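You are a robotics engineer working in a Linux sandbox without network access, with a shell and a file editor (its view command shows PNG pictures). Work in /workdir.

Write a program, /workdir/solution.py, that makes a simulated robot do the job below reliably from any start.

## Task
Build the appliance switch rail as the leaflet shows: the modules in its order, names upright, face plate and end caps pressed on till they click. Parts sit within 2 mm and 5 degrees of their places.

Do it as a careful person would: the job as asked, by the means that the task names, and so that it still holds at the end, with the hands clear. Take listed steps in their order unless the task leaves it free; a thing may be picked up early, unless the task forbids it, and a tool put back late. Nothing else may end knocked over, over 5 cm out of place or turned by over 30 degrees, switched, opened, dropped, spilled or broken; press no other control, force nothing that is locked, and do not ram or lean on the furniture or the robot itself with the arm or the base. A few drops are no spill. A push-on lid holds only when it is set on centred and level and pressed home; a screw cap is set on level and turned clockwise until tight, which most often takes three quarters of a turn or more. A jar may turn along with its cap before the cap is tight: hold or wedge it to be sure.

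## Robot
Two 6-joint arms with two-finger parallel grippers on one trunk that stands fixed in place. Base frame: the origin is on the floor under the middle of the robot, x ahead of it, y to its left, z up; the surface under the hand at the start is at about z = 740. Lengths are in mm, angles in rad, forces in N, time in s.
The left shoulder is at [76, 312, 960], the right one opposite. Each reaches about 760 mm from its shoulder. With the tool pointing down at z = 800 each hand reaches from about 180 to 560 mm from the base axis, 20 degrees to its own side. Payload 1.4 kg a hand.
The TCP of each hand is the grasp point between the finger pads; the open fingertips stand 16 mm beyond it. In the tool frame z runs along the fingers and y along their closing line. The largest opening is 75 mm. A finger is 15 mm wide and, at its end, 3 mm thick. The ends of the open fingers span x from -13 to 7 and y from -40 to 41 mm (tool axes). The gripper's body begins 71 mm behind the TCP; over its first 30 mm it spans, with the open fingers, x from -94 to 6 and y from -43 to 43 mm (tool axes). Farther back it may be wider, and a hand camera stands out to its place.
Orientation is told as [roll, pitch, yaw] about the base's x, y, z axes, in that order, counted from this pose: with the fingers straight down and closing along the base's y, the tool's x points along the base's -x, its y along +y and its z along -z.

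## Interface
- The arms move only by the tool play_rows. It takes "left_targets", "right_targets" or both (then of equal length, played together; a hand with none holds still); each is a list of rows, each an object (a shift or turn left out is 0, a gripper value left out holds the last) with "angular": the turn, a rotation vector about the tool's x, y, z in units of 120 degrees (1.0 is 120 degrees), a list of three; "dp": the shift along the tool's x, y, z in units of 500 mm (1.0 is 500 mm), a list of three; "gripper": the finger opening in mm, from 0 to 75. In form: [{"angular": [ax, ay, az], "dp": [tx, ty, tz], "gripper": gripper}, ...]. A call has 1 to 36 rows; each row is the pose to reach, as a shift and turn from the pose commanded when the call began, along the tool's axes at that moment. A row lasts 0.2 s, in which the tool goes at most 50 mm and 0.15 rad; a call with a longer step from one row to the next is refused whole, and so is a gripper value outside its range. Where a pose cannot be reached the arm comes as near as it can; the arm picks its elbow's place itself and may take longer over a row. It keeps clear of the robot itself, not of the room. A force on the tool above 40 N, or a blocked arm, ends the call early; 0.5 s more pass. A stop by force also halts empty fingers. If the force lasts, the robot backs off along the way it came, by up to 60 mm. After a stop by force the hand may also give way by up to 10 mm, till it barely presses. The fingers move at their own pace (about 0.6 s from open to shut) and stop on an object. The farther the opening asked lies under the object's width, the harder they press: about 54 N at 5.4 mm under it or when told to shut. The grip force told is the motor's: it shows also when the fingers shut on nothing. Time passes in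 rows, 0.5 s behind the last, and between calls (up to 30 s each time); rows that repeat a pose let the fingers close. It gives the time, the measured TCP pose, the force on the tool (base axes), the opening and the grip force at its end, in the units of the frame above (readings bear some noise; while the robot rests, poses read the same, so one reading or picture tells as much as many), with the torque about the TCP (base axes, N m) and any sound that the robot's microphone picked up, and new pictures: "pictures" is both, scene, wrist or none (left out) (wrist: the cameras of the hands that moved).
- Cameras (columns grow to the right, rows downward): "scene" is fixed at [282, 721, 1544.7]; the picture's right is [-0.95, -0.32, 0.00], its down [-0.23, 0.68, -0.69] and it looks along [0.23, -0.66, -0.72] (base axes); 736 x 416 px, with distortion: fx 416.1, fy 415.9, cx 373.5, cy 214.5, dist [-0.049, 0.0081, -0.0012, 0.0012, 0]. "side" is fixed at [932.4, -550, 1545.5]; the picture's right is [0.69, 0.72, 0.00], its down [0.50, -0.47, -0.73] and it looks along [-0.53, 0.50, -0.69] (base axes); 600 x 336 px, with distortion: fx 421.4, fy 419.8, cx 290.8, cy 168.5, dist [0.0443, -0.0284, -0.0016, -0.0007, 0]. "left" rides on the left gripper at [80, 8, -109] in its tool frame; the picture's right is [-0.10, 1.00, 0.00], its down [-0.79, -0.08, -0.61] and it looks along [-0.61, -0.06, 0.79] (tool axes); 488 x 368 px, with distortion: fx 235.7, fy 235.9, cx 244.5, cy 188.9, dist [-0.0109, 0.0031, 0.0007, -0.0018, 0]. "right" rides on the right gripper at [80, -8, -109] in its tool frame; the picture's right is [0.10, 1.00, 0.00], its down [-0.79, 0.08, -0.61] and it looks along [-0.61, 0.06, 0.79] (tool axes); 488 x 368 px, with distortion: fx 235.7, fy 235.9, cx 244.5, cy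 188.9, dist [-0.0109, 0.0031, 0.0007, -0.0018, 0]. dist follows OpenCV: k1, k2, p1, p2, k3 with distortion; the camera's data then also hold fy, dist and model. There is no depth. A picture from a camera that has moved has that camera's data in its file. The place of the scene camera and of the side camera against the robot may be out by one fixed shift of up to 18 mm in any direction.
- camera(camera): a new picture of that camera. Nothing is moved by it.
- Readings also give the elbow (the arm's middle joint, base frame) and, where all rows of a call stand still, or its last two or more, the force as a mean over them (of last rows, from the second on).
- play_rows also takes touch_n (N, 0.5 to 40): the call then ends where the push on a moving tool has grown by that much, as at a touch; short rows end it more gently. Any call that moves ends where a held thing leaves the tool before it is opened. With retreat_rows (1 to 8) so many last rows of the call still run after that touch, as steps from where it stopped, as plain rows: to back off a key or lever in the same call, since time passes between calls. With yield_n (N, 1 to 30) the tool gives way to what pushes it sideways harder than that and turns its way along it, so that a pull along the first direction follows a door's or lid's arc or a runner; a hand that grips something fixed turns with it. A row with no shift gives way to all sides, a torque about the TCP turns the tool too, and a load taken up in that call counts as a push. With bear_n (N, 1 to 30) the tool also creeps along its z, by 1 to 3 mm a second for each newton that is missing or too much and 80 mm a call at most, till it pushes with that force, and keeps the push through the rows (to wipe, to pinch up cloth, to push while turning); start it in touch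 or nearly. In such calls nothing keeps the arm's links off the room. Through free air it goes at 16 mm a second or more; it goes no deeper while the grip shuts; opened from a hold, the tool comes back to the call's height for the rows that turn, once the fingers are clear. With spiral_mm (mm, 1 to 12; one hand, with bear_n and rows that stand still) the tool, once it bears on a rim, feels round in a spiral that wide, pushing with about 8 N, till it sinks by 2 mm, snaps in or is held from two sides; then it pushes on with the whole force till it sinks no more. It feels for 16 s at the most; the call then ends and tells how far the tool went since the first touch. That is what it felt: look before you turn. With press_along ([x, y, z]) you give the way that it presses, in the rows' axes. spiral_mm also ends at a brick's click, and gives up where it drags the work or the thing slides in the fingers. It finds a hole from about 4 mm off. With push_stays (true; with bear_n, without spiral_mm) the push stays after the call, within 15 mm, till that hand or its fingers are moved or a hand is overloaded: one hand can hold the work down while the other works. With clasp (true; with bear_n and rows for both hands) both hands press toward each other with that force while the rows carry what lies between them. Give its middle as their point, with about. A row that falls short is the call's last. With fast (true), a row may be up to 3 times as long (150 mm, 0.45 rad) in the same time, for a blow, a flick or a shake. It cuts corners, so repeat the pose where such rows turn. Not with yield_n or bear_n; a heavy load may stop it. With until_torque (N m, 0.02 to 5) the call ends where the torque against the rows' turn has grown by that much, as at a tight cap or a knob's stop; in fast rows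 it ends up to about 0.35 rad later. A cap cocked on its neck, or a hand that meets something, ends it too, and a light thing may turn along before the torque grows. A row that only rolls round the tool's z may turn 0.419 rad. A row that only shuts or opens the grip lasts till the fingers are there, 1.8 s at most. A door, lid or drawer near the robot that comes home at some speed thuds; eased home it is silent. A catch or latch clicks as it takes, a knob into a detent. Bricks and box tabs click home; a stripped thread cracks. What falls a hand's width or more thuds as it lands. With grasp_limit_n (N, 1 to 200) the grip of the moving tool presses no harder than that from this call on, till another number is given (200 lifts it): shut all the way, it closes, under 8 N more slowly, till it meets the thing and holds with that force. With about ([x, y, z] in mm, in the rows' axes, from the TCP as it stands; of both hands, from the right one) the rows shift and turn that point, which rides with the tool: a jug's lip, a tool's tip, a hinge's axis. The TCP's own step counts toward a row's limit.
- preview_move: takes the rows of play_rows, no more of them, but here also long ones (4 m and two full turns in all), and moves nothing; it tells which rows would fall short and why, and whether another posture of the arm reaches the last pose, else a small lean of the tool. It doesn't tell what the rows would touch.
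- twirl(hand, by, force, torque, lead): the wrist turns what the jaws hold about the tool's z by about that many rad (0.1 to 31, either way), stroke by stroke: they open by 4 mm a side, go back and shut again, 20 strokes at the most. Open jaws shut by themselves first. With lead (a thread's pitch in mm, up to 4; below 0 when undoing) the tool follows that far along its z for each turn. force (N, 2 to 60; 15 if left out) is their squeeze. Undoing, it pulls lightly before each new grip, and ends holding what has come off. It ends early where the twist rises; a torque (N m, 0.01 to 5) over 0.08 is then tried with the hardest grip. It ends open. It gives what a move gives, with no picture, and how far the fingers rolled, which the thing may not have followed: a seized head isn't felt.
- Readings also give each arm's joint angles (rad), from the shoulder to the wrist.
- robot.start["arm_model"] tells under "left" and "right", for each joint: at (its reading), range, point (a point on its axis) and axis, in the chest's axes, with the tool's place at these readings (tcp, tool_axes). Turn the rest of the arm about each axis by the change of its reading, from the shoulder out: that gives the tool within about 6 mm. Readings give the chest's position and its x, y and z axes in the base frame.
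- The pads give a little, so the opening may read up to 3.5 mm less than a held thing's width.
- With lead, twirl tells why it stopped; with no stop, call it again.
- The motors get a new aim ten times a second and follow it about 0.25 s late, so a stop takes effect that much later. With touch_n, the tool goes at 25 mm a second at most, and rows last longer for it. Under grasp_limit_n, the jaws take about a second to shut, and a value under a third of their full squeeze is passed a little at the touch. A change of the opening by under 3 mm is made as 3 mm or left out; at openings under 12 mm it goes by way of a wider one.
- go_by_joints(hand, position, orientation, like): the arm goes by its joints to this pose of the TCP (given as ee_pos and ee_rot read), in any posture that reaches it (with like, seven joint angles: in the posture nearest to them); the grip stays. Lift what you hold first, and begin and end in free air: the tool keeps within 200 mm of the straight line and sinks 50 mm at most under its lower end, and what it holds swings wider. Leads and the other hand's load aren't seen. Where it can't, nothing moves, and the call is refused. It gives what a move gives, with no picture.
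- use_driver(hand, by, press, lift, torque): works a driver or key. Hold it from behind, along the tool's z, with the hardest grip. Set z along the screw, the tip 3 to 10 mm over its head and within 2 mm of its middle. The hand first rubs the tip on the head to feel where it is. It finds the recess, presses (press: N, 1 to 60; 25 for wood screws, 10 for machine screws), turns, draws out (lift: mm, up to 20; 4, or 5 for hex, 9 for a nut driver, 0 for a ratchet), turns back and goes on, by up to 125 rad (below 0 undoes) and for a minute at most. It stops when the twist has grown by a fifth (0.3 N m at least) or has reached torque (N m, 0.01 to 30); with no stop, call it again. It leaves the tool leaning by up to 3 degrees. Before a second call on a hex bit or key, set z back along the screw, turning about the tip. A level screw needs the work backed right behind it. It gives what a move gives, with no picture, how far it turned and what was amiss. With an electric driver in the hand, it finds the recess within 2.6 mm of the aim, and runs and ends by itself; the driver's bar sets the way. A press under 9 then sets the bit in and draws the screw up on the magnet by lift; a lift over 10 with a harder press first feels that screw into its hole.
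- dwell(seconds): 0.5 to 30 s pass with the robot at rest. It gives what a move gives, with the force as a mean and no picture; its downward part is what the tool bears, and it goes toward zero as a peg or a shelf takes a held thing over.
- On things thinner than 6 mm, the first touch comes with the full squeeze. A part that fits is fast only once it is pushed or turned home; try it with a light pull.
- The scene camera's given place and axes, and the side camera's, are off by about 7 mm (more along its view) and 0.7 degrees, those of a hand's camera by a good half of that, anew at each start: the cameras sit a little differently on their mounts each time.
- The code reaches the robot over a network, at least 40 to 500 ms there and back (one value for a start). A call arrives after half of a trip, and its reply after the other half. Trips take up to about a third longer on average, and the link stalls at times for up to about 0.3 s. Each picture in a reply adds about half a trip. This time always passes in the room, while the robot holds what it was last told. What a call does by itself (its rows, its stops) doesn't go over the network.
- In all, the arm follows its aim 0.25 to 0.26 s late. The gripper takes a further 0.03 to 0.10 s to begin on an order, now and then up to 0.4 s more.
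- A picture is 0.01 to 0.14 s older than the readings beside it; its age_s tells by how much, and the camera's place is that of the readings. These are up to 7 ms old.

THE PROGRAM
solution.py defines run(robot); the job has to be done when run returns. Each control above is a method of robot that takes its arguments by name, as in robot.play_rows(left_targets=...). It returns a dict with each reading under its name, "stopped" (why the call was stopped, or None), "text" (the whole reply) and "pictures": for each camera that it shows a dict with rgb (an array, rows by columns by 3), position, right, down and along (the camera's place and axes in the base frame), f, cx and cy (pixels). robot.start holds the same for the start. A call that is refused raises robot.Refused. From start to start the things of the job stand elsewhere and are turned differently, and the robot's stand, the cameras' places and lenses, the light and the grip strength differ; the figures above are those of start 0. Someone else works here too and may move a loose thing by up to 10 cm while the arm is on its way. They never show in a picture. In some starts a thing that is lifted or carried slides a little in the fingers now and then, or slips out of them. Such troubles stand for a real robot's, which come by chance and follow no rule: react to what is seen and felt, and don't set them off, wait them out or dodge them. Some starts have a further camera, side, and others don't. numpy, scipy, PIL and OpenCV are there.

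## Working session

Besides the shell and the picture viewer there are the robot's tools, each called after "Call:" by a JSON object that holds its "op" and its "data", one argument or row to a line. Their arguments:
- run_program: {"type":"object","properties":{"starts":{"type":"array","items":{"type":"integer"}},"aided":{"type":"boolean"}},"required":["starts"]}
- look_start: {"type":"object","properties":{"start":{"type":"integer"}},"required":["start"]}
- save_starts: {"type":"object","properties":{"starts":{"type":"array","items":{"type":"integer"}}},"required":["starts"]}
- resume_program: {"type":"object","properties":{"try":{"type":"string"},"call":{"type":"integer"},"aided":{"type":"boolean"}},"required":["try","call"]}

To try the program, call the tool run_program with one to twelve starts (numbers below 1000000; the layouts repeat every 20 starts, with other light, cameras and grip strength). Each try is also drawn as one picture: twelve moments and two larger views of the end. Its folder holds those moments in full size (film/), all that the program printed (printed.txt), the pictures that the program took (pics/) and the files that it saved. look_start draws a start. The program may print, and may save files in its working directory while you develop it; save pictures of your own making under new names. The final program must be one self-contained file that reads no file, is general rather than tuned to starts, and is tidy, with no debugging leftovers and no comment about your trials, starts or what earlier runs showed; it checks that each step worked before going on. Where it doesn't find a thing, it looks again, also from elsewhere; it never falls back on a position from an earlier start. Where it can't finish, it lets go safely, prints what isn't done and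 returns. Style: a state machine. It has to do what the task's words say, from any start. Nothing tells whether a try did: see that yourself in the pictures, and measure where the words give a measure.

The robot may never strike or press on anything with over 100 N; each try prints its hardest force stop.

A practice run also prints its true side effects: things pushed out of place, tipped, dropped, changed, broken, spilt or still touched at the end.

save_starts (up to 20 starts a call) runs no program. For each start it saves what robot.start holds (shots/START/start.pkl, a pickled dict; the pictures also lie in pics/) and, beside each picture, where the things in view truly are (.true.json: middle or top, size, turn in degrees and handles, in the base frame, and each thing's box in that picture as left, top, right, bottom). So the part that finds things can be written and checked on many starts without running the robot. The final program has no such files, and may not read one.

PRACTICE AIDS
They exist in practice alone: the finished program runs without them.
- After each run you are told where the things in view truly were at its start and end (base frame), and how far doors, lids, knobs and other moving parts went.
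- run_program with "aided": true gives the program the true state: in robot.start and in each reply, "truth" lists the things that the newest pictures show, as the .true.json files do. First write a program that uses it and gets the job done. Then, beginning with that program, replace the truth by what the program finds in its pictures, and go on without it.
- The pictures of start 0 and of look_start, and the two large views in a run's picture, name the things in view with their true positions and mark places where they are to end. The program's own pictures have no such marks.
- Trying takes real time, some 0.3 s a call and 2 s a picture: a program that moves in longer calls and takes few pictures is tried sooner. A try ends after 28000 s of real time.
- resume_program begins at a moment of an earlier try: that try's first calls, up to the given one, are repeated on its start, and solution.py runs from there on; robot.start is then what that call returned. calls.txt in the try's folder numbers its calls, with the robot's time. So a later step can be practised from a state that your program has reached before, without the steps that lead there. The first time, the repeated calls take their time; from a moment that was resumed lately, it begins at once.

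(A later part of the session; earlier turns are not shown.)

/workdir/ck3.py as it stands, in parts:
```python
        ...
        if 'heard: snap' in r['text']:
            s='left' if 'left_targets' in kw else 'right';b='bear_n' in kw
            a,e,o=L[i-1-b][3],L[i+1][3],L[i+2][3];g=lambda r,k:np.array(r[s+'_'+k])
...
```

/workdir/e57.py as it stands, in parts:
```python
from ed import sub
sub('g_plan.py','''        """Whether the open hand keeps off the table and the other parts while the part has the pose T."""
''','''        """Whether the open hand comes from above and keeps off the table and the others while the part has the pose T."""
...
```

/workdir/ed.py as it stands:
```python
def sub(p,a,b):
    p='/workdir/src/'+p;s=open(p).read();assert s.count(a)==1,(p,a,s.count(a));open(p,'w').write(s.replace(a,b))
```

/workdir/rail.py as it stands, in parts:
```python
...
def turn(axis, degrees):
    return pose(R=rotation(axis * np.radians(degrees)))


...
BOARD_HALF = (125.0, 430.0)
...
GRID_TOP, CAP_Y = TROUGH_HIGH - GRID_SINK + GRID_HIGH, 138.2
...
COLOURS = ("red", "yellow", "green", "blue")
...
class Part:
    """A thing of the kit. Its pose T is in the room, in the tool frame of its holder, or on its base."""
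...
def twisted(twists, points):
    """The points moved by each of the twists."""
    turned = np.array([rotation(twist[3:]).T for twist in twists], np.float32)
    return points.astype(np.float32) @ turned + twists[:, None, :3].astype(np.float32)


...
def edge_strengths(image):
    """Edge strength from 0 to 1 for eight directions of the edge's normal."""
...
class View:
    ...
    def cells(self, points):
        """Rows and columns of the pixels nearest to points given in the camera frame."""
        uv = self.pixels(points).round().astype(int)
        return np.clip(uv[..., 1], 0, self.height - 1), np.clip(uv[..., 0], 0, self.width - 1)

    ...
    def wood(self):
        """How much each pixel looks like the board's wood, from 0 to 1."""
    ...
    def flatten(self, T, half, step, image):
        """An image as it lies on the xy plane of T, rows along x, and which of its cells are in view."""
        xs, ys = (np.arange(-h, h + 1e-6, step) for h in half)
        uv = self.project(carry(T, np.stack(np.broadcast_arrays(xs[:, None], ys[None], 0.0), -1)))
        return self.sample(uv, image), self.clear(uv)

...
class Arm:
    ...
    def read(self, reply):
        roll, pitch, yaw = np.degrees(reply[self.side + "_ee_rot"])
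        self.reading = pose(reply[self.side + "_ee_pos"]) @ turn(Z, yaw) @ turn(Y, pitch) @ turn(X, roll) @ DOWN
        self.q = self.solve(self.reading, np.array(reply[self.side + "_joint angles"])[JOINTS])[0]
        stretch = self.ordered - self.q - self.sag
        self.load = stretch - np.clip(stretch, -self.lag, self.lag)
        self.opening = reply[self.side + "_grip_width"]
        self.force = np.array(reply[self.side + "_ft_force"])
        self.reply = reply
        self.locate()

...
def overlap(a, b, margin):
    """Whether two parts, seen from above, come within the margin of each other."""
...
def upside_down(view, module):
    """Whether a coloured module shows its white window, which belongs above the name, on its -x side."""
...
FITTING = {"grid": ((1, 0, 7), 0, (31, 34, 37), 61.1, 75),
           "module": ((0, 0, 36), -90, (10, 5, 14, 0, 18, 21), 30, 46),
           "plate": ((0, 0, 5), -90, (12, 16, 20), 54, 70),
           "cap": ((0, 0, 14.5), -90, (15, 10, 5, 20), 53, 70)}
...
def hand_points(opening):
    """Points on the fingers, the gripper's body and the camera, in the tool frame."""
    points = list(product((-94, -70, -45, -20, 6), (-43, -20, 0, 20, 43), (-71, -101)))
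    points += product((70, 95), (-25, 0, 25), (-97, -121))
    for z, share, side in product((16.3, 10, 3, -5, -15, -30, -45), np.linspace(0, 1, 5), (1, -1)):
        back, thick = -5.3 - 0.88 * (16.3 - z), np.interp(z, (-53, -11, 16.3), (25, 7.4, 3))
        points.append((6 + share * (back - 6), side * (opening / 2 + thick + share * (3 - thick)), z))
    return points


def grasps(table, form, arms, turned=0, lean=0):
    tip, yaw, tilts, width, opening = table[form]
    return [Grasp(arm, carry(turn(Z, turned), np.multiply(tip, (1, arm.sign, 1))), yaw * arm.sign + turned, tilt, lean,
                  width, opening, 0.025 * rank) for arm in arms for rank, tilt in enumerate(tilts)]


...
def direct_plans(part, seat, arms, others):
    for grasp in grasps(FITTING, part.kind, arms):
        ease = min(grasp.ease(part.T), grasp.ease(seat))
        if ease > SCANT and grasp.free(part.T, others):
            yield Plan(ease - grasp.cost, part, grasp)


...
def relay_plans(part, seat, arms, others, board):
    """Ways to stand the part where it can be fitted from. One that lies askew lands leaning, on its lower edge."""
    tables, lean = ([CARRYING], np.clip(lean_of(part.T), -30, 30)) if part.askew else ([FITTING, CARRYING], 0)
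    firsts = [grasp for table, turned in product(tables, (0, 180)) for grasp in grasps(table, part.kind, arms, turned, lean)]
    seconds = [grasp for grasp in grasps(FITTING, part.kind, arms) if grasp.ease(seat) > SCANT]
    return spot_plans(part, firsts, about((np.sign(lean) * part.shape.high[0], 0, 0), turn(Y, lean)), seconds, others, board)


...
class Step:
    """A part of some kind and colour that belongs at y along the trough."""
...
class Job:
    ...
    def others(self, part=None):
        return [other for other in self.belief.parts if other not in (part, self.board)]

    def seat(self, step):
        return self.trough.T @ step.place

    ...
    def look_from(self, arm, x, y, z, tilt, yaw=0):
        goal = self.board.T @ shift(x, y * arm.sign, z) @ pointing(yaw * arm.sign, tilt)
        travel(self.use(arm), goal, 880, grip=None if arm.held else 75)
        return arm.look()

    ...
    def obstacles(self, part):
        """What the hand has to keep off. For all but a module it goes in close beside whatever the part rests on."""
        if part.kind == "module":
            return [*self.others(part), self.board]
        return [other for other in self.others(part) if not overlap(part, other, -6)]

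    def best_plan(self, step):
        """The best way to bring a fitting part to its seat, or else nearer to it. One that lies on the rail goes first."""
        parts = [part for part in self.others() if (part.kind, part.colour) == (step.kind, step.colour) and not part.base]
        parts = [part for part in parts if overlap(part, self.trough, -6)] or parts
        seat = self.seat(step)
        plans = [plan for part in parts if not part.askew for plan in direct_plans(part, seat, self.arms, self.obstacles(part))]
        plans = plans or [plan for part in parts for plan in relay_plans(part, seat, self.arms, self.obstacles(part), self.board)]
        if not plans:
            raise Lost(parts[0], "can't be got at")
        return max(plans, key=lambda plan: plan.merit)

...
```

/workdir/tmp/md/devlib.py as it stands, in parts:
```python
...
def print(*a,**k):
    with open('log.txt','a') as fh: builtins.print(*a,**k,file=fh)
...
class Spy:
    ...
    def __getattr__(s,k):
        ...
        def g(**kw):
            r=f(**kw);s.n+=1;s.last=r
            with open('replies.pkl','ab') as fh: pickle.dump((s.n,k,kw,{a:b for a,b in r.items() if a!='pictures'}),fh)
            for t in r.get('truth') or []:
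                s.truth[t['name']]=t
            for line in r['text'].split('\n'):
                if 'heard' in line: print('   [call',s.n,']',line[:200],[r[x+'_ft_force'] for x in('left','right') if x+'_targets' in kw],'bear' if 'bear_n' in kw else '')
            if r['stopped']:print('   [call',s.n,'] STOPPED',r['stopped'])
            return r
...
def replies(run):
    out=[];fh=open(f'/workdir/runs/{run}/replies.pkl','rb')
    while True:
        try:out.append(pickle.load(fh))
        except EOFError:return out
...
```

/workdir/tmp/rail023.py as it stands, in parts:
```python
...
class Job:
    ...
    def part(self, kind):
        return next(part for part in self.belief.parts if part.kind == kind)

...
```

View /workdir/tmp/m.jpg

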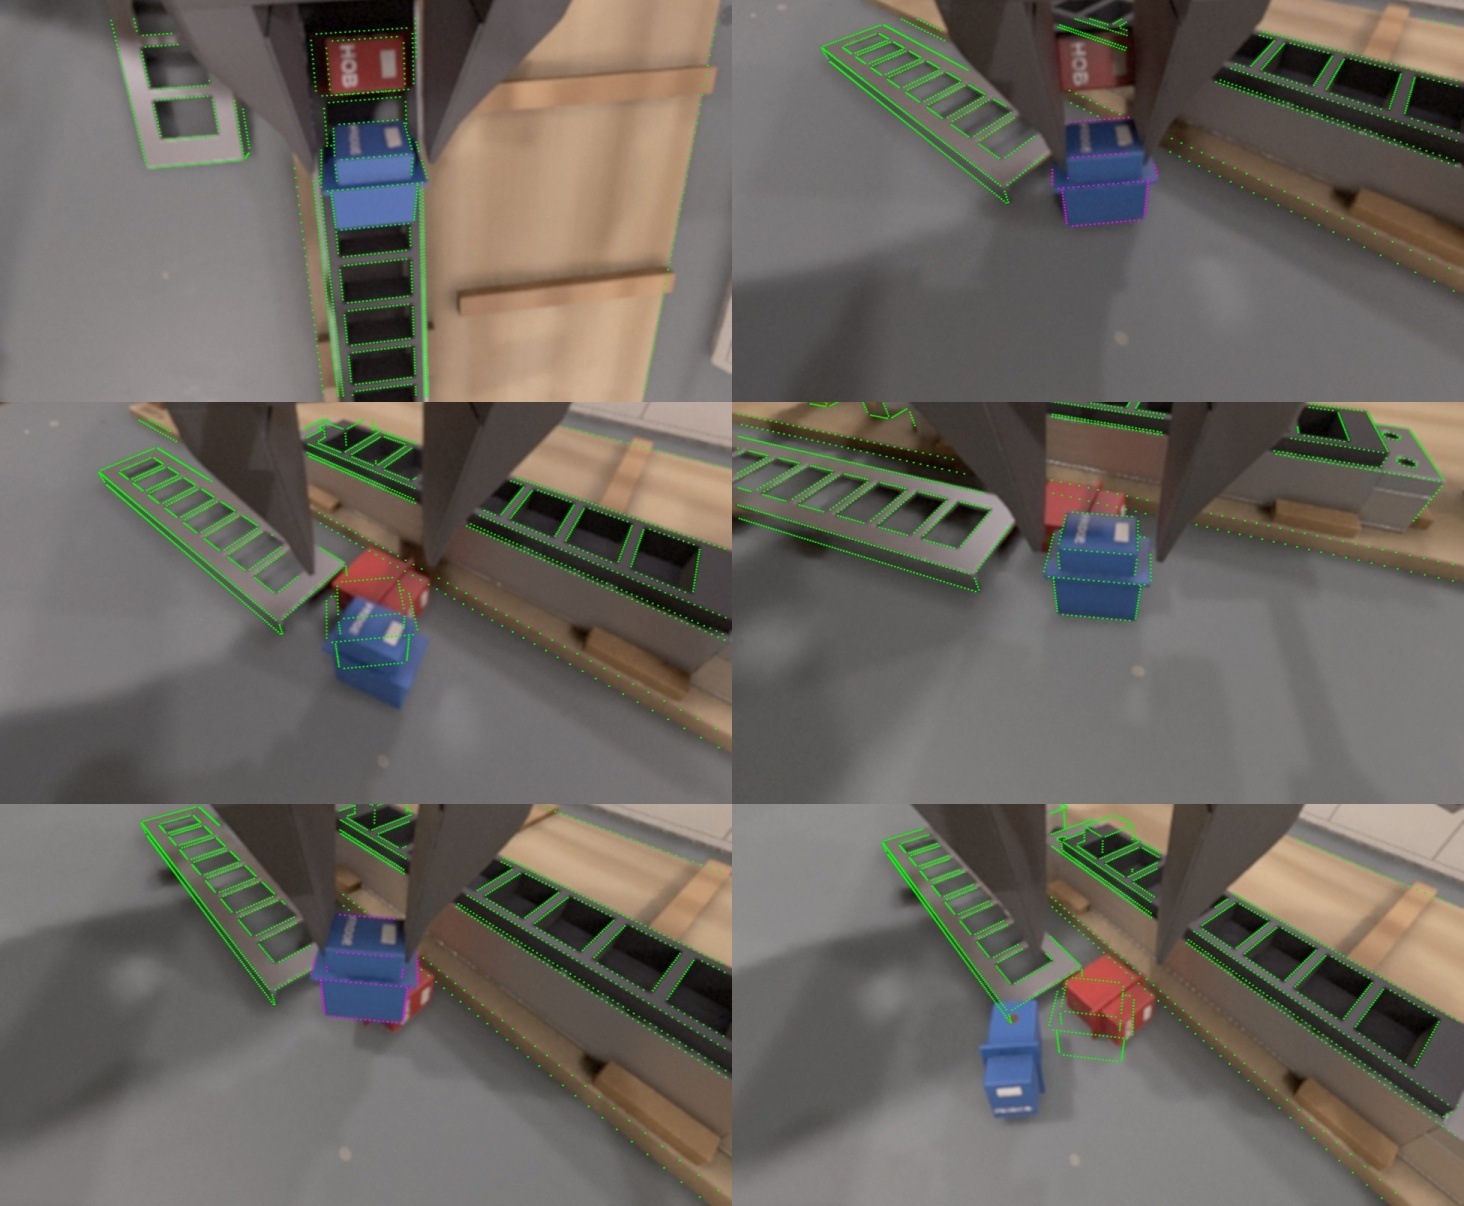

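```bash
cd /workdir; python - <<'E'
from devlib import *
R=replies('055_start5022')
np.set_printoptions(precision=2,suppress=True,linewidth=220)
for n,k,kw,r in R[162:174]+R[193:205]:
    side='left' if ('left_targets' in kw or kw.get('hand')=='left' or kw.get('camera')=='left') else 'right'
    rows=kw.get(side+'_targets')
    if k=='camera': print(n,[(t['name'][:4],t['centre'],t['yaw'],t['tilt']) for t in r.get('truth') or [] if t['name'][:3] in('red','blu')]);continue
    print(n,k,side,len(rows) if rows else '',np.round(r[side+'_ee_pos']),np.array(r[side+'_ee_rot']),r[side+'_grip_width'],r[side+'_ft_force'])
E
```

```text
163 [('red ', [485.0, 144.0, 788.0], -90.0, 0), ('blue', [484.0, 96.0, 805.0], -90.0, 65)]
164 play_rows left 3 [479. 114. 819.] [-0.1   0.93  1.44] 29.0 [-2.7, 0.3, 2.9]
165 play_rows left 20 [382.  43. 796.] [ 0.04 -0.22  0.7 ] 29.0 [0.2, -0.4, -0.5]
166 [('red ', [413.0, 72.0, 806.0], -136.0, 66), ('blue', [388.0, 48.0, 768.0], -134.0, 2)]
167 play_rows left 7 [383.  42. 789.] [ 0.02 -0.21  0.7 ] 29.0 [-0.3, -1.3, 7.6]
168 play_rows left 2 [383.  42. 789.] [ 0.02 -0.21  0.7 ] 29.0 [-1.2, 0.4, 3.1]
169 play_rows left 3 [383.  42. 789.] [ 0.02 -0.21  0.7 ] 46.0 [-0.5, 0.4, 1.0]
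170 play_rows left 6 [384.  43. 825.] [ 0.02 -0.21  0.7 ] 46.0 [-0.3, -1.2, -0.6]
171 [('red ', [412.0, 58.0, 753.0], -87.0, 86), ('blue', [377.0, 34.0, 762.0], -167.0, 0)]
172 play_rows left 33 [392.  43. 825.] [ 0.01 -0.18 -2.44] 46.0 [0.1, -0.2, 1.2]
173 [('red ', [412.0, 58.0, 753.0], -87.0, 86), ('blue', [377.0, 34.0, 762.0], -167.0, 0)]
174 play_rows left 3 [392.  43. 824.] [ 0.01 -0.18 -2.44] 46.0 [0.1, 0.2, 0.5]
194 [('red ', [412.0, 58.0, 753.0], -87.0, 86), ('blue', [377.0, 34.0, 762.0], -167.0, 0)]
195 play_rows right 3 [377.  30. 792.] [-0.01 -0.15  0.26] 29.0 [1.4, 1.5, 0.0]
196 play_rows right 15 [391.  41. 817.] [ 0.01 -0.15  0.81] 29.0 [1.0, 0.4, 5.9]
197 [('red ', [413.0, 58.0, 752.0], -85.0, 86), ('blue', [391.0, 47.0, 788.0], -135.0, 0)]
198 play_rows right 7 [393.  40. 816.] [ 0.   -0.15  0.81] 29.0 [-1.5, 0.9, 14.1]
199 play_rows right 2 [394.  40. 817.] [ 0.   -0.16  0.81] 29.0 [1.2, 2.0, 5.7]
200 play_rows right 3 [393.  38. 812.] [ 0.   -0.15  0.81] 46.0 [0.2, 0.6, 0.6]
201 play_rows right 6 [392.  36. 843.] [ 0.   -0.14  0.81] 46.0 [-0.3, 0.2, -0.6]
202 [('red ', [414.0, 59.0, 753.0], -87.0, 86), ('blue', [350.0, 58.0, 760.0], -34.0, 83)]
203 play_rows right 17 [ 333. -340.  959.] [0.   0.03 0.03] 46.0 [0.0, -0.4, 0.6]
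204 play_rows left 30 [396.  44. 827.] [ 0.01 -0.18 -2.46] 46.0 [-0.1, -0.4, 1.3]
205 [('red ', [414.0, 59.0, 753.0], -87.0, 86), ('blue', [350.0, 58.0, 760.0], -34.0, 83)]
```

```bash
cd /workdir && python - <<'E'
from ed import sub
sub('g_plan.py','''    """Points on the fingers, the gripper's body and the camera, in the tool frame."""''','''    """Points on the gripper's body, on the camera, and on and between the fingers, in the tool frame."""''')
sub('g_plan.py','np.linspace(0, 1, 5), (1, -1)):','np.linspace(0, 1, 5), (1, 0, -1)):')
E
./build.sh; awk 'length>130{print FILENAME":"FNR": "length}' rail.py; python -m pyflakes rail.py 2>&1 | head; python - <<'E'
import ast,re
s=open('/workdir/rail.py').read()
names=[n.name for n in ast.walk(ast.parse(s)) if isinstance(n,(ast.FunctionDef,ast.ClassDef))]
for n in ast.parse(s).body:
    if isinstance(n,ast.Assign):
        for t in n.targets:
            names+= [x.id for x in ast.walk(t) if isinstance(x,ast.Name)]
print([n for n in names if len(re.findall(r'\b'+n+r'\b',s))<2])
E
cp dev_solution.py solution.py
```

```text
rail.py:458: 135
rail.py:1023: 131
rail.py:1686: 138
rail.py:1800: 138
rail.py:1843: 141
rail.py:1878: 138
python3.13: No module named pyflakes
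[]
```

Call:
{"op": "run_program", "data": {
  "starts": [4041],
  "aided": true
}}

```text
start 4041: the program ran to its end; ended at 542 s after 278 calls; force stops 0; side effects: none; picture: runs/056_start4041/film.png
truly, at the start (base frame, mm): module grid middle [571.0, 45.0, 768.0], turned -90.0 degrees; red hob module middle [493.0, -225.0, 774.0], turned -90.0 degrees; white fuse module middle [493.0, 250.0, 774.0], turned -90.0 degrees; blue fridge module middle [568.0, 415.0, 774.0], turned -90.0 degrees; white fuse module middle [493.0, 380.0, 774.0], turned -90.0 degrees; yellow hood module middle [493.0, 315.0, 774.0], turned -90.0 degrees; white fuse module middle [568.0, -325.0, 774.0], turned -90.0 degrees; green washer module middle [493.0, -160.0, 774.0], turned -90.0 degrees; white fuse module middle [493.0, -290.0, 774.0], turned -90.0 degrees; face plate middle [656.0, 45.0, 767.0], turned -90.0 degrees; end cap middle [493.0, 445.0, 766.0], turned -90.0 degrees; end cap middle [493.0, -355.0, 766.0], turned -90.0 degrees; aluminium trough middle [484.0, 56.0, 769.0], turned -90.0 degrees; switch kit board middle [568.0, 45.0, 751.0], turned -90.0 degrees
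truly, at the end (base frame, mm): module grid middle [484.0, 45.0, 786.0], turned -90.0 degrees; red hob module middle [483.0, 144.0, 788.0], turned -90.0 degrees; white fuse module middle [483.0, 60.0, 788.0], turned -90.0 degrees; blue fridge module middle [483.0, 88.0, 788.0], turned -90.0 degrees; white fuse module middle [483.0, 116.0, 788.0], turned -90.0 degrees; yellow hood module middle [483.0, 32.0, 788.0], turned -90.0 degrees; white fuse module middle [484.0, -52.0, 788.0], turned -90.0 degrees; green washer module middle [484.0, -24.0, 788.0], turned -90.0 degrees; white fuse module middle [484.0, 4.0, 788.0], turned -90.0 degrees; face plate middle [484.0, 45.0, 793.0], turned -90.0 degrees; end cap middle [483.0, 183.0, 790.0], turned -90.0 degrees; end cap middle [484.0, -93.0, 790.0], turned -90.0 degrees; aluminium trough middle [484.0, 56.0, 769.0], turned -90.0 degrees; switch kit board middle [568.0, 45.0, 751.0], turned -90.0 degrees
truly, parts that move: laser bracket slides from 0 (shut) to 160 (open) mm: -0 at the start, -0 to -0 on the way, -0 at the end; laser pole crank turns from 0 (shut) to 2880 (open) degrees: -0 at the start, -0 to -0 on the way, -0 at the end
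The rail is built.
```

```bash
cd /workdir && cp final_v2.py solution.py; awk 'length>126{print FILENAME":"FNR": "length": "$0}' src/*.py
```

```text
src/c_view.py:187: 135:         (rgb, shown), (wood, _) = (self.flatten(board.T, np.subtract(BOARD_HALF, 20), 3.0, image) for image in (self.rgb, self.wood()))
src/c_view.py:213: 127:             return maps[(direction, *self.cells(twisted(twists @ to_camera.T, local - pivot) + pivot))] @ weight / weight.sum()
src/d_belief.py:84: 127:         states = [(thing.T, thing.seen, thing.match) if isinstance(thing, Part) else thing.error.copy() for thing in self.rows]
src/f_find.py:56: 131:     maps = [cv2.dilate(np.where(shown, strength, np.float32(0.1)), np.ones((3, 3)))[::2, ::2] for strength in edge_strengths(flat)]
src/i_job.py:123: 138:                 if worth > least and (kind, part.colour) in self.missing and not any(overlap(part, other, -3) for other in self.others()):
src/i_job.py:183: 128:         plans = [plan for part in parts if not part.askew for plan in direct_plans(part, seat, self.arms, self.obstacles(part))]
src/i_job.py:184: 130:         plans = plans or [plan for part in parts for plan in relay_plans(part, seat, self.arms, self.obstacles(part), self.board)]
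src/i_job.py:237: 138:             ends = [self.look_from(arm, np.clip(x + 30, -200, 20), np.clip(y * arm.sign + 70, 40, 400), 150, 0, -90) for arm in self.arms]
src/i_job.py:280: 141:                 self.steps = [Step("grid", "dark"), *modules, Step("plate", "pale"), Step("cap", "dark", CAP_Y), Step("cap", "dark", -CAP_Y)]
src/i_job.py:315: 138:         if part.form == "module" and part.colour in COLOURS and upside_down(view, Part("module", part.T @ turn(Z, 90 - 90 * self.gland))):
```

```bash
cd /workdir && cat src/c_view.py src/d_belief.py
```

```text
# --------------------------------------------------------------------------- pictures

# Outline of the left hand's shut fingers as its camera sees them, in the tool frame.
FINGER_OUTLINE = np.array([
    [(5.8, -25.3, -57.8), (6.2, -24.8, -52.9), (6.0, -7.45, -11.1), (6.1, -1.8, 19.2),
     (1.6, -0.3, 16.85), (-5.25, -0.1, 16.2), (-18.1, -0.2, 2.55), (-54.7, -2.4, -40.55)],
    [(3.9, 24.95, -65.2), (5.95, 23.3, -48.9), (6.0, 7.4, -11.0), (6.0, 2.55, 15.7),
     (5.1, 0.35, 16.65), (-4.9, 0.15, 16.05), (-17.1, 0.2, 2.9), (-45.9, 2.05, -29.45)]])
FINGER_TIP = np.array([0.5, 0.0, 16.3])
RANDOM = np.random.default_rng(0)


def finger_outlines(side, opening):
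    outlines = FINGER_OUTLINE + np.array([-Y, Y])[:, None] * opening / 2
    return outlines * (1, 1 if side == "left" else -1, 1)


def twisted(twists, points):
    """The points moved by each of the twists."""
    turned = np.array([rotation(twist[3:]).T for twist in twists], np.float32)
    return points.astype(np.float32) @ turned + twists[:, None, :3].astype(np.float32)


def climb(score, cov, tries):
    """The twist of the best score, from ever narrower random draws with the covariance cov."""
    root = np.linalg.cholesky(cov + 1e-10 * np.eye(6))
    best = np.zeros((1, 6))
    for width, count, keep in ((1.4, tries, 16), (0.45, tries // 2, 6), (0.15, tries // 4, 1)):
        draws = np.r_[best, best[np.arange(count) % len(best)] + width * RANDOM.standard_normal((count, 6))]
        best = draws[np.argsort(0.002 * (draws ** 2).sum(1) - score(draws @ root.T))[:keep]]
    return root @ best[0]


def direction_of(normal):
    return np.round(np.arctan2(normal[:, 1], normal[:, 0]) * 8 / np.pi).astype(int) % 8


def edge_strengths(image):
    """Edge strength from 0 to 1 for eight directions of the edge's normal."""
    smooth = cv2.GaussianBlur(image, (0, 0), 0.8)
    gx, gy = cv2.Sobel(smooth, -1, 1, 0) / 8, cv2.Sobel(smooth, -1, 0, 1) / 8
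    slopes = np.array([np.linalg.norm(gx * np.cos(a) + gy * np.sin(a), axis=2) for a in np.arange(8) * np.pi / 8], np.float32)
    strengths = np.maximum(slopes - 1.2 * np.roll(slopes, 4, 0), 0)
    return strengths / (strengths + 4)


def hsv(rgb):
    """Hue in degrees, saturation and value from 0 to 1."""
    rgb = np.asarray(rgb, np.float32)
    return np.moveaxis(cv2.cvtColor(rgb.reshape(1, -1, 3) / 255, cv2.COLOR_RGB2HSV).reshape(rgb.shape), -1, 0)


def tint(rgb):
    """A colour as log(red / green), log(blue / green) and a share of log(green)."""
    red, green, blue = np.moveaxis(np.log(np.asarray(rgb, np.float32) + 3), -1, 0)
    return np.stack([red - green, blue - green, 0.3 * green], -1)


class View:
    """One picture with its camera model. T is the camera's pose."""

    def __init__(self, picture):
        self.rgb = picture["rgb"]
        self.height, self.width = self.rgb.shape[:2]
        self.focal = np.array([picture["f"], picture.get("fy", picture["f"])])
        self.centre = np.array([picture["cx"], picture["cy"]]) - 0.5
        self.dist = np.array(picture.get("dist", np.zeros(5)), float)
        u, _, vt = np.linalg.svd(np.array([picture["right"], picture["down"], picture["along"]]).T)
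        self.T = pose(picture["position"], u @ vt)
        self.image = cv2.GaussianBlur(12 * np.sqrt(self.rgb.astype(np.float32) + 6), (0, 0), 0.6)
        self.mask = np.zeros((self.height, self.width), np.uint8)
        self.maps = self.wood_tint = None

    def pixels(self, points):
        """Pixels of points given in the camera frame."""
        depth = np.maximum(points[..., 2], 1e-3)
        x, y = np.clip(points[..., 0] / depth, -2, 2), np.clip(points[..., 1] / depth, -2, 2)
        k1, k2, p1, p2 = self.dist[:4].tolist()
        r2 = x * x + y * y
        radial = 1 + k1 * r2 + k2 * r2 * r2
        bent = np.stack([x * radial + 2 * p1 * x * y + p2 * (r2 + 2 * x * x),
                         y * radial + 2 * p2 * x * y + p1 * (r2 + 2 * y * y)], -1)
        return bent * self.focal + self.centre

    def project(self, points):
        return self.pixels(carry(inverse(self.T), points))

    def cells(self, points):
        """Rows and columns of the pixels nearest to points given in the camera frame."""
        uv = self.pixels(points).round().astype(int)
        return np.clip(uv[..., 1], 0, self.height - 1), np.clip(uv[..., 0], 0, self.width - 1)

    def sample(self, uv, image=None):
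        uv = uv.astype(np.float32)
        image = self.image if image is None else image
        return cv2.remap(image, uv[..., 0], uv[..., 1], cv2.INTER_LINEAR, borderMode=cv2.BORDER_REPLICATE)

    def clear(self, uv):
        """Which pixels lie in the picture and aren't hidden by the gripper."""
        u, v = uv[..., 0], uv[..., 1]
        inside = (u > 3) & (u < self.width - 4) & (v > 3) & (v < self.height - 4)
        return inside & (self.mask[(v * inside).astype(int), (u * inside).astype(int)] == 0)

    def hide_gripper(self, outlines, mount):
        fingers = self.pixels(carry(inverse(mount), outlines))
        for uv in fingers:
            polygon = np.r_[uv, [(uv[-1, 0], self.height), (uv[0, 0], self.height)]]
            cv2.fillPoly(self.mask, [polygon.round().astype(np.int32)], 1)
        self.mask[int(fingers[:, 0, 1].min()) - 8:] = 1
        self.mask = cv2.dilate(self.mask, np.ones((7, 7), np.uint8))

    def visible(self, part, parts):
        """Indices of the part's edge points that this camera can see."""
        shape, T = part.shape, part.world
        eye = carry(inverse(T), self.T[:3, 3])
        rays = eye - shape.points
        facing = np.einsum("nkj,nj->nk", shape.normals, rays).max(1) > 0.08 * np.linalg.norm(rays, axis=1)
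        local = carry(inverse(self.T) @ T, shape.points)
        index = np.flatnonzero(facing & (local[:, 2] > 30) & self.clear(self.pixels(local)))
        for other in parts:
            if not len(index):
                break
            M = inverse(other.world) @ T
            points = carry(M, shape.points[index])
            rays = carry(M, eye) - points
            share = np.clip(((other.shape.centre - points) * rays).sum(1) / (rays * rays).sum(1), 0, 1)
            near = np.linalg.norm(points + share[:, None] * rays - other.shape.centre, axis=1) < other.shape.radius + 1
            if not near.any():
                continue
            points, rays = points[near, None], rays[near, None] + 1e-9
            shrink, start = (0.3, 0.0) if other is part else (-0.5, 0.005)
            a = (other.shape.boxes[:, 0] + shrink - points) / rays
            b = (other.shape.boxes[:, 1] - shrink - points) / rays
            enter, leave = np.minimum(a, b).max(2), np.maximum(a, b).min(2)
            near[near] = ((enter < leave) & (leave > start) & (enter < 1) & ((enter > start) | (other is not part))).any(1)
            index = index[~near]
        return index

    def edges(self, M, points, along):
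        """Camera points, pixels, pixel normals and pixels per mm of edges in the frame M."""
        local = carry(M, points)
        uv = self.pixels(local)
        tangent = (self.pixels(local + 0.1 * along @ M[:3, :3].T) - uv) * 10
        scale = np.maximum(np.linalg.norm(tangent, axis=1), 1e-9)
        return local, uv, np.c_[-tangent[:, 1], tangent[:, 0]] / scale[:, None], scale

    def find_edges(self, uv, normal, spread):
        """Offset along the normal and weight of the best edge near each pixel."""
        reach = int(2 * spread + 1.5)
        steps = np.arange(-reach - 0.5, reach + 0.6, 0.5)
        line = uv[:, None] + steps[:, None] * normal[:, None]
        tangent = np.c_[normal[:, 1], -normal[:, 0]][:, None]
        profile = sum(self.sample(line + k * tangent) for k in (-1, 0, 1)) / 3
        slope = np.linalg.norm(profile[:, 2:] - profile[:, :-2], axis=2)
        before, at, after, steps = slope[:, :-2], slope[:, 1:-1], slope[:, 2:], steps[2:-2]
        score = (at >= before) * (at > after) * at / (at + 12) * np.exp(-steps ** 2 / (2 * spread ** 2))
        best = np.arange(len(uv)), score.argmax(1)
        a, b, c = before[best], at[best], after[best]
        offset = steps[best[1]] + 0.5 * np.clip(0.5 * (a - c) / np.minimum(a - 2 * b + c, -1e-6), -1, 1)
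        return offset, np.clip((b - 3) / 10, 0, 1) * (score[best] > 0)

    def pull(self, local, normal):
        """How the pixels move along their normals with a twist of the points about the camera."""
        depth = local[:, 2:]
        linear = self.focal[0] * np.c_[normal, -(normal * local[:, :2]).sum(1, keepdims=True) / depth] / depth
        return np.c_[linear, np.cross(local, linear)]

    def edge_maps(self):
        if self.maps is None:
            self.maps = np.array([cv2.GaussianBlur(np.where(self.mask > 0, np.float32(0.15), strength), (0, 0), 0.8)
                                  for strength in edge_strengths(self.image)])
        return self.maps

    def wood(self):
        """How much each pixel looks like the board's wood, from 0 to 1."""
        rgb = cv2.GaussianBlur(self.rgb, (0, 0), 1.0)
        hue, saturation, _ = hsv(rgb)
        wood = np.clip((saturation - 0.2) / 0.12, 0, 1) * np.clip((14 - np.abs(hue - 29)) / 5, 0, 1)
        if self.wood_tint is None:
            return wood
        paper_to_wood = np.array([0.2, -0.24, 0])
        paleness = (self.wood_tint - tint(rgb)) @ paper_to_wood / (paper_to_wood @ paper_to_wood)
        return wood * np.clip((0.45 - paleness) / 0.3, 0, 1)

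    def gauge_light(self, board):
        """Notes the tint that the board's wood has in this picture."""
        (rgb, shown), (wood, _) = (self.flatten(board.T, np.subtract(BOARD_HALF, 20), 3.0, image) for image in (self.rgb, self.wood()))
        bare = shown & (wood > 0.9)
        self.wood_tint = tint(np.percentile(rgb[bare], 60, axis=0)) if bare.sum() > 200 else None

    def flatten(self, T, half, step, image):
        """An image as it lies on the xy plane of T, rows along x, and which of its cells are in view."""
        xs, ys = (np.arange(-h, h + 1e-6, step) for h in half)
        uv = self.project(carry(T, np.stack(np.broadcast_arrays(xs[:, None], ys[None], 0.0), -1)))
        return self.sample(uv, image), self.clear(uv)

    def scorer(self, chosen, parts, frame):
        """A function that tells how well the chosen parts fit the edges after each of some twists in a frame."""
        found = []
        for part in chosen:
            index = self.visible(part, parts)
            if len(index):
                found.append(self.edges(inverse(self.T) @ part.world, part.shape.points[index], part.shape.along[index]))
        if sum(len(local) for local, *_ in found) < 12:
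            return lambda twists: np.zeros(len(twists))
        local, _, normal, scale = (np.concatenate(column) for column in zip(*found))
        some = np.random.default_rng(0).permutation(len(local))[:260]
        local, weight, direction = local[some], np.minimum(scale[some], 2), direction_of(normal[some])
        maps, M = self.edge_maps(), inverse(self.T) @ frame
        to_camera, pivot = adjoint(pose(R=M[:3, :3])), M[:3, 3].astype(np.float32)

        def score(twists):
            return maps[(direction, *self.cells(twisted(twists @ to_camera.T, local - pivot) + pivot))] @ weight / weight.sum()

        return score

    def search(self, chosen, parts, cov, tries=None):
        """The twist of the chosen parts about the camera, drawn from cov, that fits the edges best."""
        return climb(self.scorer(chosen, parts, self.T), cov, tries or (6000 if np.trace(cov[3:, 3:]) > 0.025 ** 2 else 1200))

    def search_wood(self, board, cov):
        """The twist of the board about the camera that lets it cover most of the wood and least of all else."""
        uv = np.argwhere(self.mask[::4, ::4] == 0)[:, ::-1] * 4
        worth = self.sample(uv[None], cv2.GaussianBlur(self.wood(), (0, 0), 2.0))[0] - 0.3
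        rays = np.c_[(uv - self.centre) / self.focal, np.ones(len(uv))]
        M, root = inverse(self.T) @ board.T, np.linalg.cholesky(cov + 1e-10 * np.eye(6))

        def cost(draw, softness):
            camera = inverse(from_twist(root @ draw) @ M)
            eye, way = camera[:3, 3], rays @ camera[:3, :3].T
            slope = way[:, :2] / np.maximum(-way[:, 2:], 1e-3)
            top, bottom = ((BOARD_HALF - np.abs(eye[:2] + slope * (eye[2] + depth))).min(1) for depth in (0, BOARD_THICK))
            return draw @ draw - np.tanh(np.maximum(top, bottom) / softness) @ worth

        best = np.zeros(6)
        for softness in (15, 3):
            best = minimize(cost, best, (softness,), "L-BFGS-B", options={"maxiter": 30}).x
        return root @ best


def fit_mount(view, side, opening, nominal):
    """The camera's true pose in the tool frame, from the outline of the fingers in its picture."""
    points, along, inward = [], [], []
    for outline, sign in zip(finger_outlines(side, opening), (1, -1) if side == "left" else (-1, 1)):
        for a, b, count in zip(outline, outline[1:], (5, 14, 10, 1, 4, 8, 12)):
            for share in (np.arange(count) + 0.5) / count:
                points.append(a + (b - a) * share)
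                along.append((b - a) / np.linalg.norm(b - a))
                inward.append(sign)
    points, along = np.array(points), np.array(along)
    local, _, normal, _ = view.edges(inverse(nominal), points, along)
    shifts = np.array(np.meshgrid(*[np.arange(-8, 8.1)] * 3)).reshape(3, -1).T
    uv = view.pixels(local + shifts[:, None])
    grey = cv2.GaussianBlur(view.image.sum(2), (0, 0), 1.0)
    contrast = (view.sample(uv - 1.5 * normal, grey) - view.sample(uv + 1.5 * normal, grey)) * inward
    mount = nominal @ pose(-shifts[(contrast / (np.abs(contrast) + 40)).sum(1).argmax()])
    prior = np.diag(1 / np.array([3, 3, 3, 0.004, 0.004, 0.004]) ** 2)
    for spread in (3, 2, 2, 1.5, 1.2, 1, 1):
        local, uv, normal, _ = view.edges(inverse(mount), points, along)
        offset, weight = view.find_edges(uv, normal, spread)
        weight = 3 * weight / (1 + (2 * offset / spread) ** 2)
        J = -view.pull(local, normal)
        away = to_twist(inverse(nominal) @ mount)
        mount = mount @ from_twist(np.linalg.solve(prior + (J.T * weight) @ J, J.T @ (weight * offset) - prior @ away))
    return mount


# --------------------------------------------------------------------------- the filter

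POOR_MATCH = 0.65
# Errors of an arm's readings: joint offsets, joint flex, base shift, fixed and passing twist of the tool.
ERROR_SPREAD = np.r_[0.02, 0.03, 0.05, 0.07, 0.05, 0.05, [0.04] * 6, [5.0] * 6, [0.01] * 3, [1.3] * 3, [0.004] * 3]
JOLT_SPREAD = np.r_[np.zeros(21), [3.0] * 3, [0.012] * 3]


def spread6(flat, high, tip, spin):
    """Covariance of a part's pose: mm sideways, mm up, degrees of tipping, degrees about z."""
    return np.diag(np.r_[flat, flat, high, np.radians([tip, tip, spin])] ** 2)


def in_grip(part, across, slide, rock, swing):
    """Covariance of a held part: between the pads it mostly slides toward the fingertips and swings."""
    M = adjoint(inverse(part.T))
    return M @ np.diag(np.r_[0.5 * slide, across, slide, np.radians([rock, swing, rock])] ** 2) @ M.T


def nudged(part):
    """Covariance of a part that has slid in the fingers or been pushed a little."""
    return in_grip(part, 0.3, 4.0, 0.5, 6.0) if part.holder else spread6(2.5, 0, 0, np.degrees(2 / part.shape.radius))


def mean_match(parts):
    weights = np.sqrt([part.seen for part in parts])
    return weights @ [part.match for part in parts] / weights.sum() if weights.any() else 1.0


class Belief:
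    """Joint Kalman filter over the reading errors of the arms and the poses of the parts."""

    def __init__(self):
        self.cov = np.zeros((0, 0))
        self.rows = {}
        self.parts = []

    def enter(self, thing, cov):
        """Takes a thing in, or forgets what was known about it."""
        if thing not in self.rows:
            self.rows[thing] = slice(len(self.cov), len(self.cov) + len(cov))
            self.cov = np.pad(self.cov, (0, len(cov)))
            if isinstance(thing, Part):
                self.parts.append(thing)
        rows = self.rows[thing]
        self.cov[rows], self.cov[:, rows] = 0, 0
        self.cov[rows, rows] = cov

    def forget(self, part):
        self.enter(part, np.eye(6))
        self.parts.remove(part)

    def anchor(self, board, arms, flat, spin):
        """Lets the board define the room's frame; the doubt about its place goes to both arms alike."""
        self.enter(board, spread6(0.1, 0.3, 0.02, 0.01))
        common = np.zeros((len(self.cov), 3))
        for arm in arms:
            first = self.rows[arm].start
            common[first, 2] = arm.axes[0, 2]
            common[first + 12:first + 15] = np.c_[X, Y, np.cross(Z, arm.pivots[0] - board.T[:3, 3])]
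        self.cov += common @ np.diag([flat ** 2, flat ** 2, np.radians(spin) ** 2]) @ common.T

    def attach(self, part, base, T):
        """From now on the part rides on its base, near the pose T there."""
        part.base, part.T = base, T
        self.enter(part, spread6(0.3, 0.2, 0.05, np.degrees(0.3 / part.shape.radius)))

    def loosen(self, thing, cov):
        self.cov[self.rows[thing], self.rows[thing]] += cov

    def fade(self, arm, keep, noise):
        """Lets the passing share of an arm's error decay while the arm moves."""
        rows = slice(self.rows[arm].stop - 6, self.rows[arm].stop)
        arm.error[-6:] *= keep
        self.cov[rows] *= keep
        self.cov[:, rows] *= keep
        self.cov[rows, rows] += noise

    def correct(self, step):
        for thing, rows in self.rows.items():
            thing.correct(step[rows])

    def snapshot(self):
        states = [(thing.T, thing.seen, thing.match) if isinstance(thing, Part) else thing.error.copy() for thing in self.rows]
        return self.cov.copy(), states

    def restore(self, snapshot):
        self.cov = snapshot[0].copy()
        for thing, state in zip(self.rows, snapshot[1]):
            if isinstance(thing, Part):
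                thing.T, thing.seen, thing.match = state
            else:
                thing.correct(state - thing.error)

    def observe(self, arm, view, firm=()):
        """Fits the picture. Where the fit is poor, it tries again with more freedom and keeps the best."""
        parts = [part for part in self.parts if part.holder in (None, arm)]
        scene = [part for part in parts if not part.holder]
        before = self.snapshot()
        view.gauge_light(next(part for part in parts if part.kind == "board"))
        self.update(arm, view, parts)
        best, kept = mean_match(parts), self.snapshot()
        poor = [part for part in parts if part.seen > 40 and part.match < POOR_MATCH and part not in firm
                and part.kind not in ("board", "trough") and not part.base]
        retries = [(0.01, {part: nudged(part) for part in poor})] if poor else []
        if mean_match(scene) < (0.88 if len(scene) == 1 else 0.78):
            retries += [(0.02, {arm: np.diag(JOLT_SPREAD ** 2)}), (0.04, {arm: np.diag((0.25 * ERROR_SPREAD) ** 2)})]
        for margin, freedom in retries:
            self.restore(before)
            for thing, cov in freedom.items():
                self.loosen(thing, cov)
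            self.update(arm, view, parts)
            if mean_match(parts) > best + margin:
                best, kept = mean_match(parts), self.snapshot()
        self.restore(kept)
        view.T = arm.camera

    def doubt(self, part):
        """Roughly how far, in mm, the part's edges may lie from where they are thought to be."""
        variance = np.diag(self.cov)[self.rows[part]]
        return np.sqrt(variance[:3].max() + variance[3:].max() * part.shape.radius ** 2)

    def align(self, arm, view, thing, search):
        """Moves an arm's or a part's estimate to where a search of the picture puts it, and returns the step."""
        view.T, own = arm.camera, self.rows[thing]
        J = -arm.camera_jacobian() if thing is arm else adjoint(inverse(view.T) @ thing.world)
        cov = J @ self.cov[own, own] @ J.T
        twist = search(cov)
        step = np.zeros(len(self.cov))
        step[own] = self.cov[own, own] @ J.T @ np.linalg.solve(cov + 1e-10 * np.eye(6), twist)
        self.correct(step)
        return step

    def update(self, arm, view, parts):
        """One filter step with a picture of the arm's camera: coarse searches, then a fit to the edges."""
        rows, prior = self.rows[arm], np.linalg.inv(self.cov)
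        vague = [part for part in parts if self.doubt(part) > (1.5 if part.holder else 2.5) and not part.base]
        known = [part for part in parts if not part.holder and (part.base or part) not in vague]
        if len(parts) == 1:
            total = self.align(arm, view, arm, partial(view.search_wood, *parts))
            total += self.align(arm, view, arm, lambda cov: view.search(known, parts, cov / 400, 4000))
        else:
            total = self.align(arm, view, arm, partial(view.search, known, parts))
        for thing in vague:
            riders = [part for part in parts if (part.base or part) is thing]
            total += self.align(arm, view, thing, partial(view.search, riders, parts))
        for stage, spread in enumerate((2.5, 2.0, 1.6, 1.3, 1.1, 1.1) if len(parts) > 1 else (1.6, 1.3, 1.1, 1.1)):
            view.T = arm.camera
            if stage % 2 == 0:
                shown = [(part, view.visible(part, parts)) for part in parts]
            found = []
            for part, index in shown:
                part.seen, part.match = len(index), 0.0
                if len(index):
                    points = part.shape.points[index]
                    _, uv, normal, scale = view.edges(inverse(view.T) @ part.world, points, part.shape.along[index])
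                    offset, weight = view.find_edges(uv, normal, spread)
                    part.match = np.mean((np.abs(offset) < 1) & (weight > 0.1))
                    found.append((part, points, uv + offset[:, None] * normal, normal, weight * np.minimum(scale / 1.5, 1)))
            for _ in range(2):
                information, gradient = prior.copy(), -prior @ total
                to_camera, camera_jacobian = inverse(arm.camera), arm.camera_jacobian()
                for part, points, target, normal, weight in found:
                    M = to_camera @ part.world
                    local = carry(M, points)
                    miss = ((target - view.pixels(local)) * normal).sum(1)
                    weight = 0.7 * weight / (1 + (2 * miss / spread) ** 2)
                    pull = view.pull(local, normal)
                    chain = np.zeros((6, len(prior)))
                    chain[:, self.rows[part]] = adjoint(M)
                    if part.base:
                        chain[:, self.rows[part.base]] = adjoint(to_camera @ part.base.T)
                    if part.holder is not arm:
                        chain[:, rows] = -camera_jacobian
                    information += chain.T @ ((pull.T * weight) @ pull) @ chain
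                    gradient += chain.T @ (pull.T @ (weight * miss))
                step = np.linalg.solve(information, gradient)
                total += step
                self.correct(step)
        cov = np.linalg.inv(information)
        self.cov = (cov + cov.T) / 2
```

```bash
cd /workdir && python - <<'E'
from ed import sub
sub('c_view.py','''        (rgb, shown), (wood, _) = (self.flatten(board.T, np.subtract(BOARD_HALF, 20), 3.0, image) for image in (self.rgb, self.wood()))
''','''        half = np.subtract(BOARD_HALF, 20)
        (rgb, shown), (wood, _) = (self.flatten(board.T, half, 3.0, image) for image in (self.rgb, self.wood()))
''')
sub('c_view.py','''            return maps[(direction, *self.cells(twisted(twists @ to_camera.T, local - pivot) + pivot))] @ weight / weight.sum()
''','''            cells = self.cells(twisted(twists @ to_camera.T, local - pivot) + pivot)
            return maps[(direction, *cells)] @ weight / weight.sum()
''')
sub('d_belief.py','''        states = [(thing.T, thing.seen, thing.match) if isinstance(thing, Part) else thing.error.copy() for thing in self.rows]
''','''        states = [(thing.T, thing.seen, thing.match) if isinstance(thing, Part) else thing.error.copy()
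                  for thing in self.rows]
''')
sub('f_find.py','''    maps = [cv2.dilate(np.where(shown, strength, np.float32(0.1)), np.ones((3, 3)))[::2, ::2] for strength in edge_strengths(flat)]
''','''    maps = [cv2.dilate(np.where(shown, strength, np.float32(0.1)), np.ones((3, 3)))[::2, ::2]
            for strength in edge_strengths(flat)]
''')
sub('i_job.py','''                if worth > least and (kind, part.colour) in self.missing and not any(overlap(part, other, -3) for other in self.others()):
''','''                sought = worth > least and (kind, part.colour) in self.missing
                if sought and not any(overlap(part, other, -3) for other in self.others()):
''')
sub('i_job.py','''        seat = self.seat(step)
        plans = [plan for part in parts if not part.askew for plan in direct_plans(part, seat, self.arms, self.obstacles(part))]
        plans = plans or [plan for part in parts for plan in relay_plans(part, seat, self.arms, self.obstacles(part), self.board)]
''','''        settings = [(part, self.seat(step), self.arms, self.obstacles(part)) for part in parts]
        plans = [plan for setting in settings for plan in direct_plans(*setting)]
        plans = plans or [plan for setting in settings for plan in relay_plans(*setting, self.board)]
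''')
sub('g_plan.py','''    for grasp in grasps(FITTING, part.kind, arms):
        ease = min(grasp.ease(part.T), grasp.ease(seat))
''','''    """Ways to take the part straight to its seat. One that lies askew has none."""
    for grasp in [] if part.askew else grasps(FITTING, part.kind, arms):
        ease = min(grasp.ease(part.T), grasp.ease(seat))
''')
sub('i_job.py','''            ends = [self.look_from(arm, np.clip(x + 30, -200, 20), np.clip(y * arm.sign + 70, 40, 400), 150, 0, -90) for arm in self.arms]
''','''            ends = [self.look_from(arm, np.clip(x + 30, -200, 20), np.clip(y * arm.sign + 70, 40, 400), 150, 0, -90)
                    for arm in self.arms]
''')
sub('i_job.py','''                self.steps = [Step("grid", "dark"), *modules, Step("plate", "pale"), Step("cap", "dark", CAP_Y), Step("cap", "dark", -CAP_Y)]
''','''                caps = [Step("cap", "dark", y) for y in (CAP_Y, -CAP_Y)]
                self.steps = [Step("grid", "dark"), *modules, Step("plate", "pale"), *caps]
''')
sub('i_job.py','''        if part.form == "module" and part.colour in COLOURS and upside_down(view, Part("module", part.T @ turn(Z, 90 - 90 * self.gland))):
''','''        named = part.form == "module" and part.colour in COLOURS
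        if named and upside_down(view, Part("module", part.T @ turn(Z, 90 - 90 * self.gland))):
''')
E
./build.sh; awk 'length>126{print FILENAME":"FNR": "length}' rail.py; python -c "import rail"; grep -n "start\b\|trial\|run[0-9]\|TODO\|debug\|open(" rail.py | grep -v "start,\|start)\|start =" | head -20; cp rail.py solution.py; cp rail.py final_v3.py; rm -rf src_v3; cp -r src src_v3; wc -l solution.py; cat ok.py
```

```text
598:            first = self.rows[arm].start
753:        model, chest = robot.start["arm_model"][side], np.array(robot.start["chest position"])
765:        self.q = np.array(robot.start[side + "_joint angles"])[JOINTS]
769:        view = View(robot.start["pictures"][side])
1770:        pictures = self.robot.start["pictures"]
1988 solution.py
import sys,glob
for d in sorted(glob.glob('runs/%s_*'%sys.argv[1])):
    print(d[5:],' | '.join(l.replace('Setback: ','').replace('; the commanded pose is now the measured one','')[:90] for l in open(d+'/printed.txt').read().strip().split('\n')))
```

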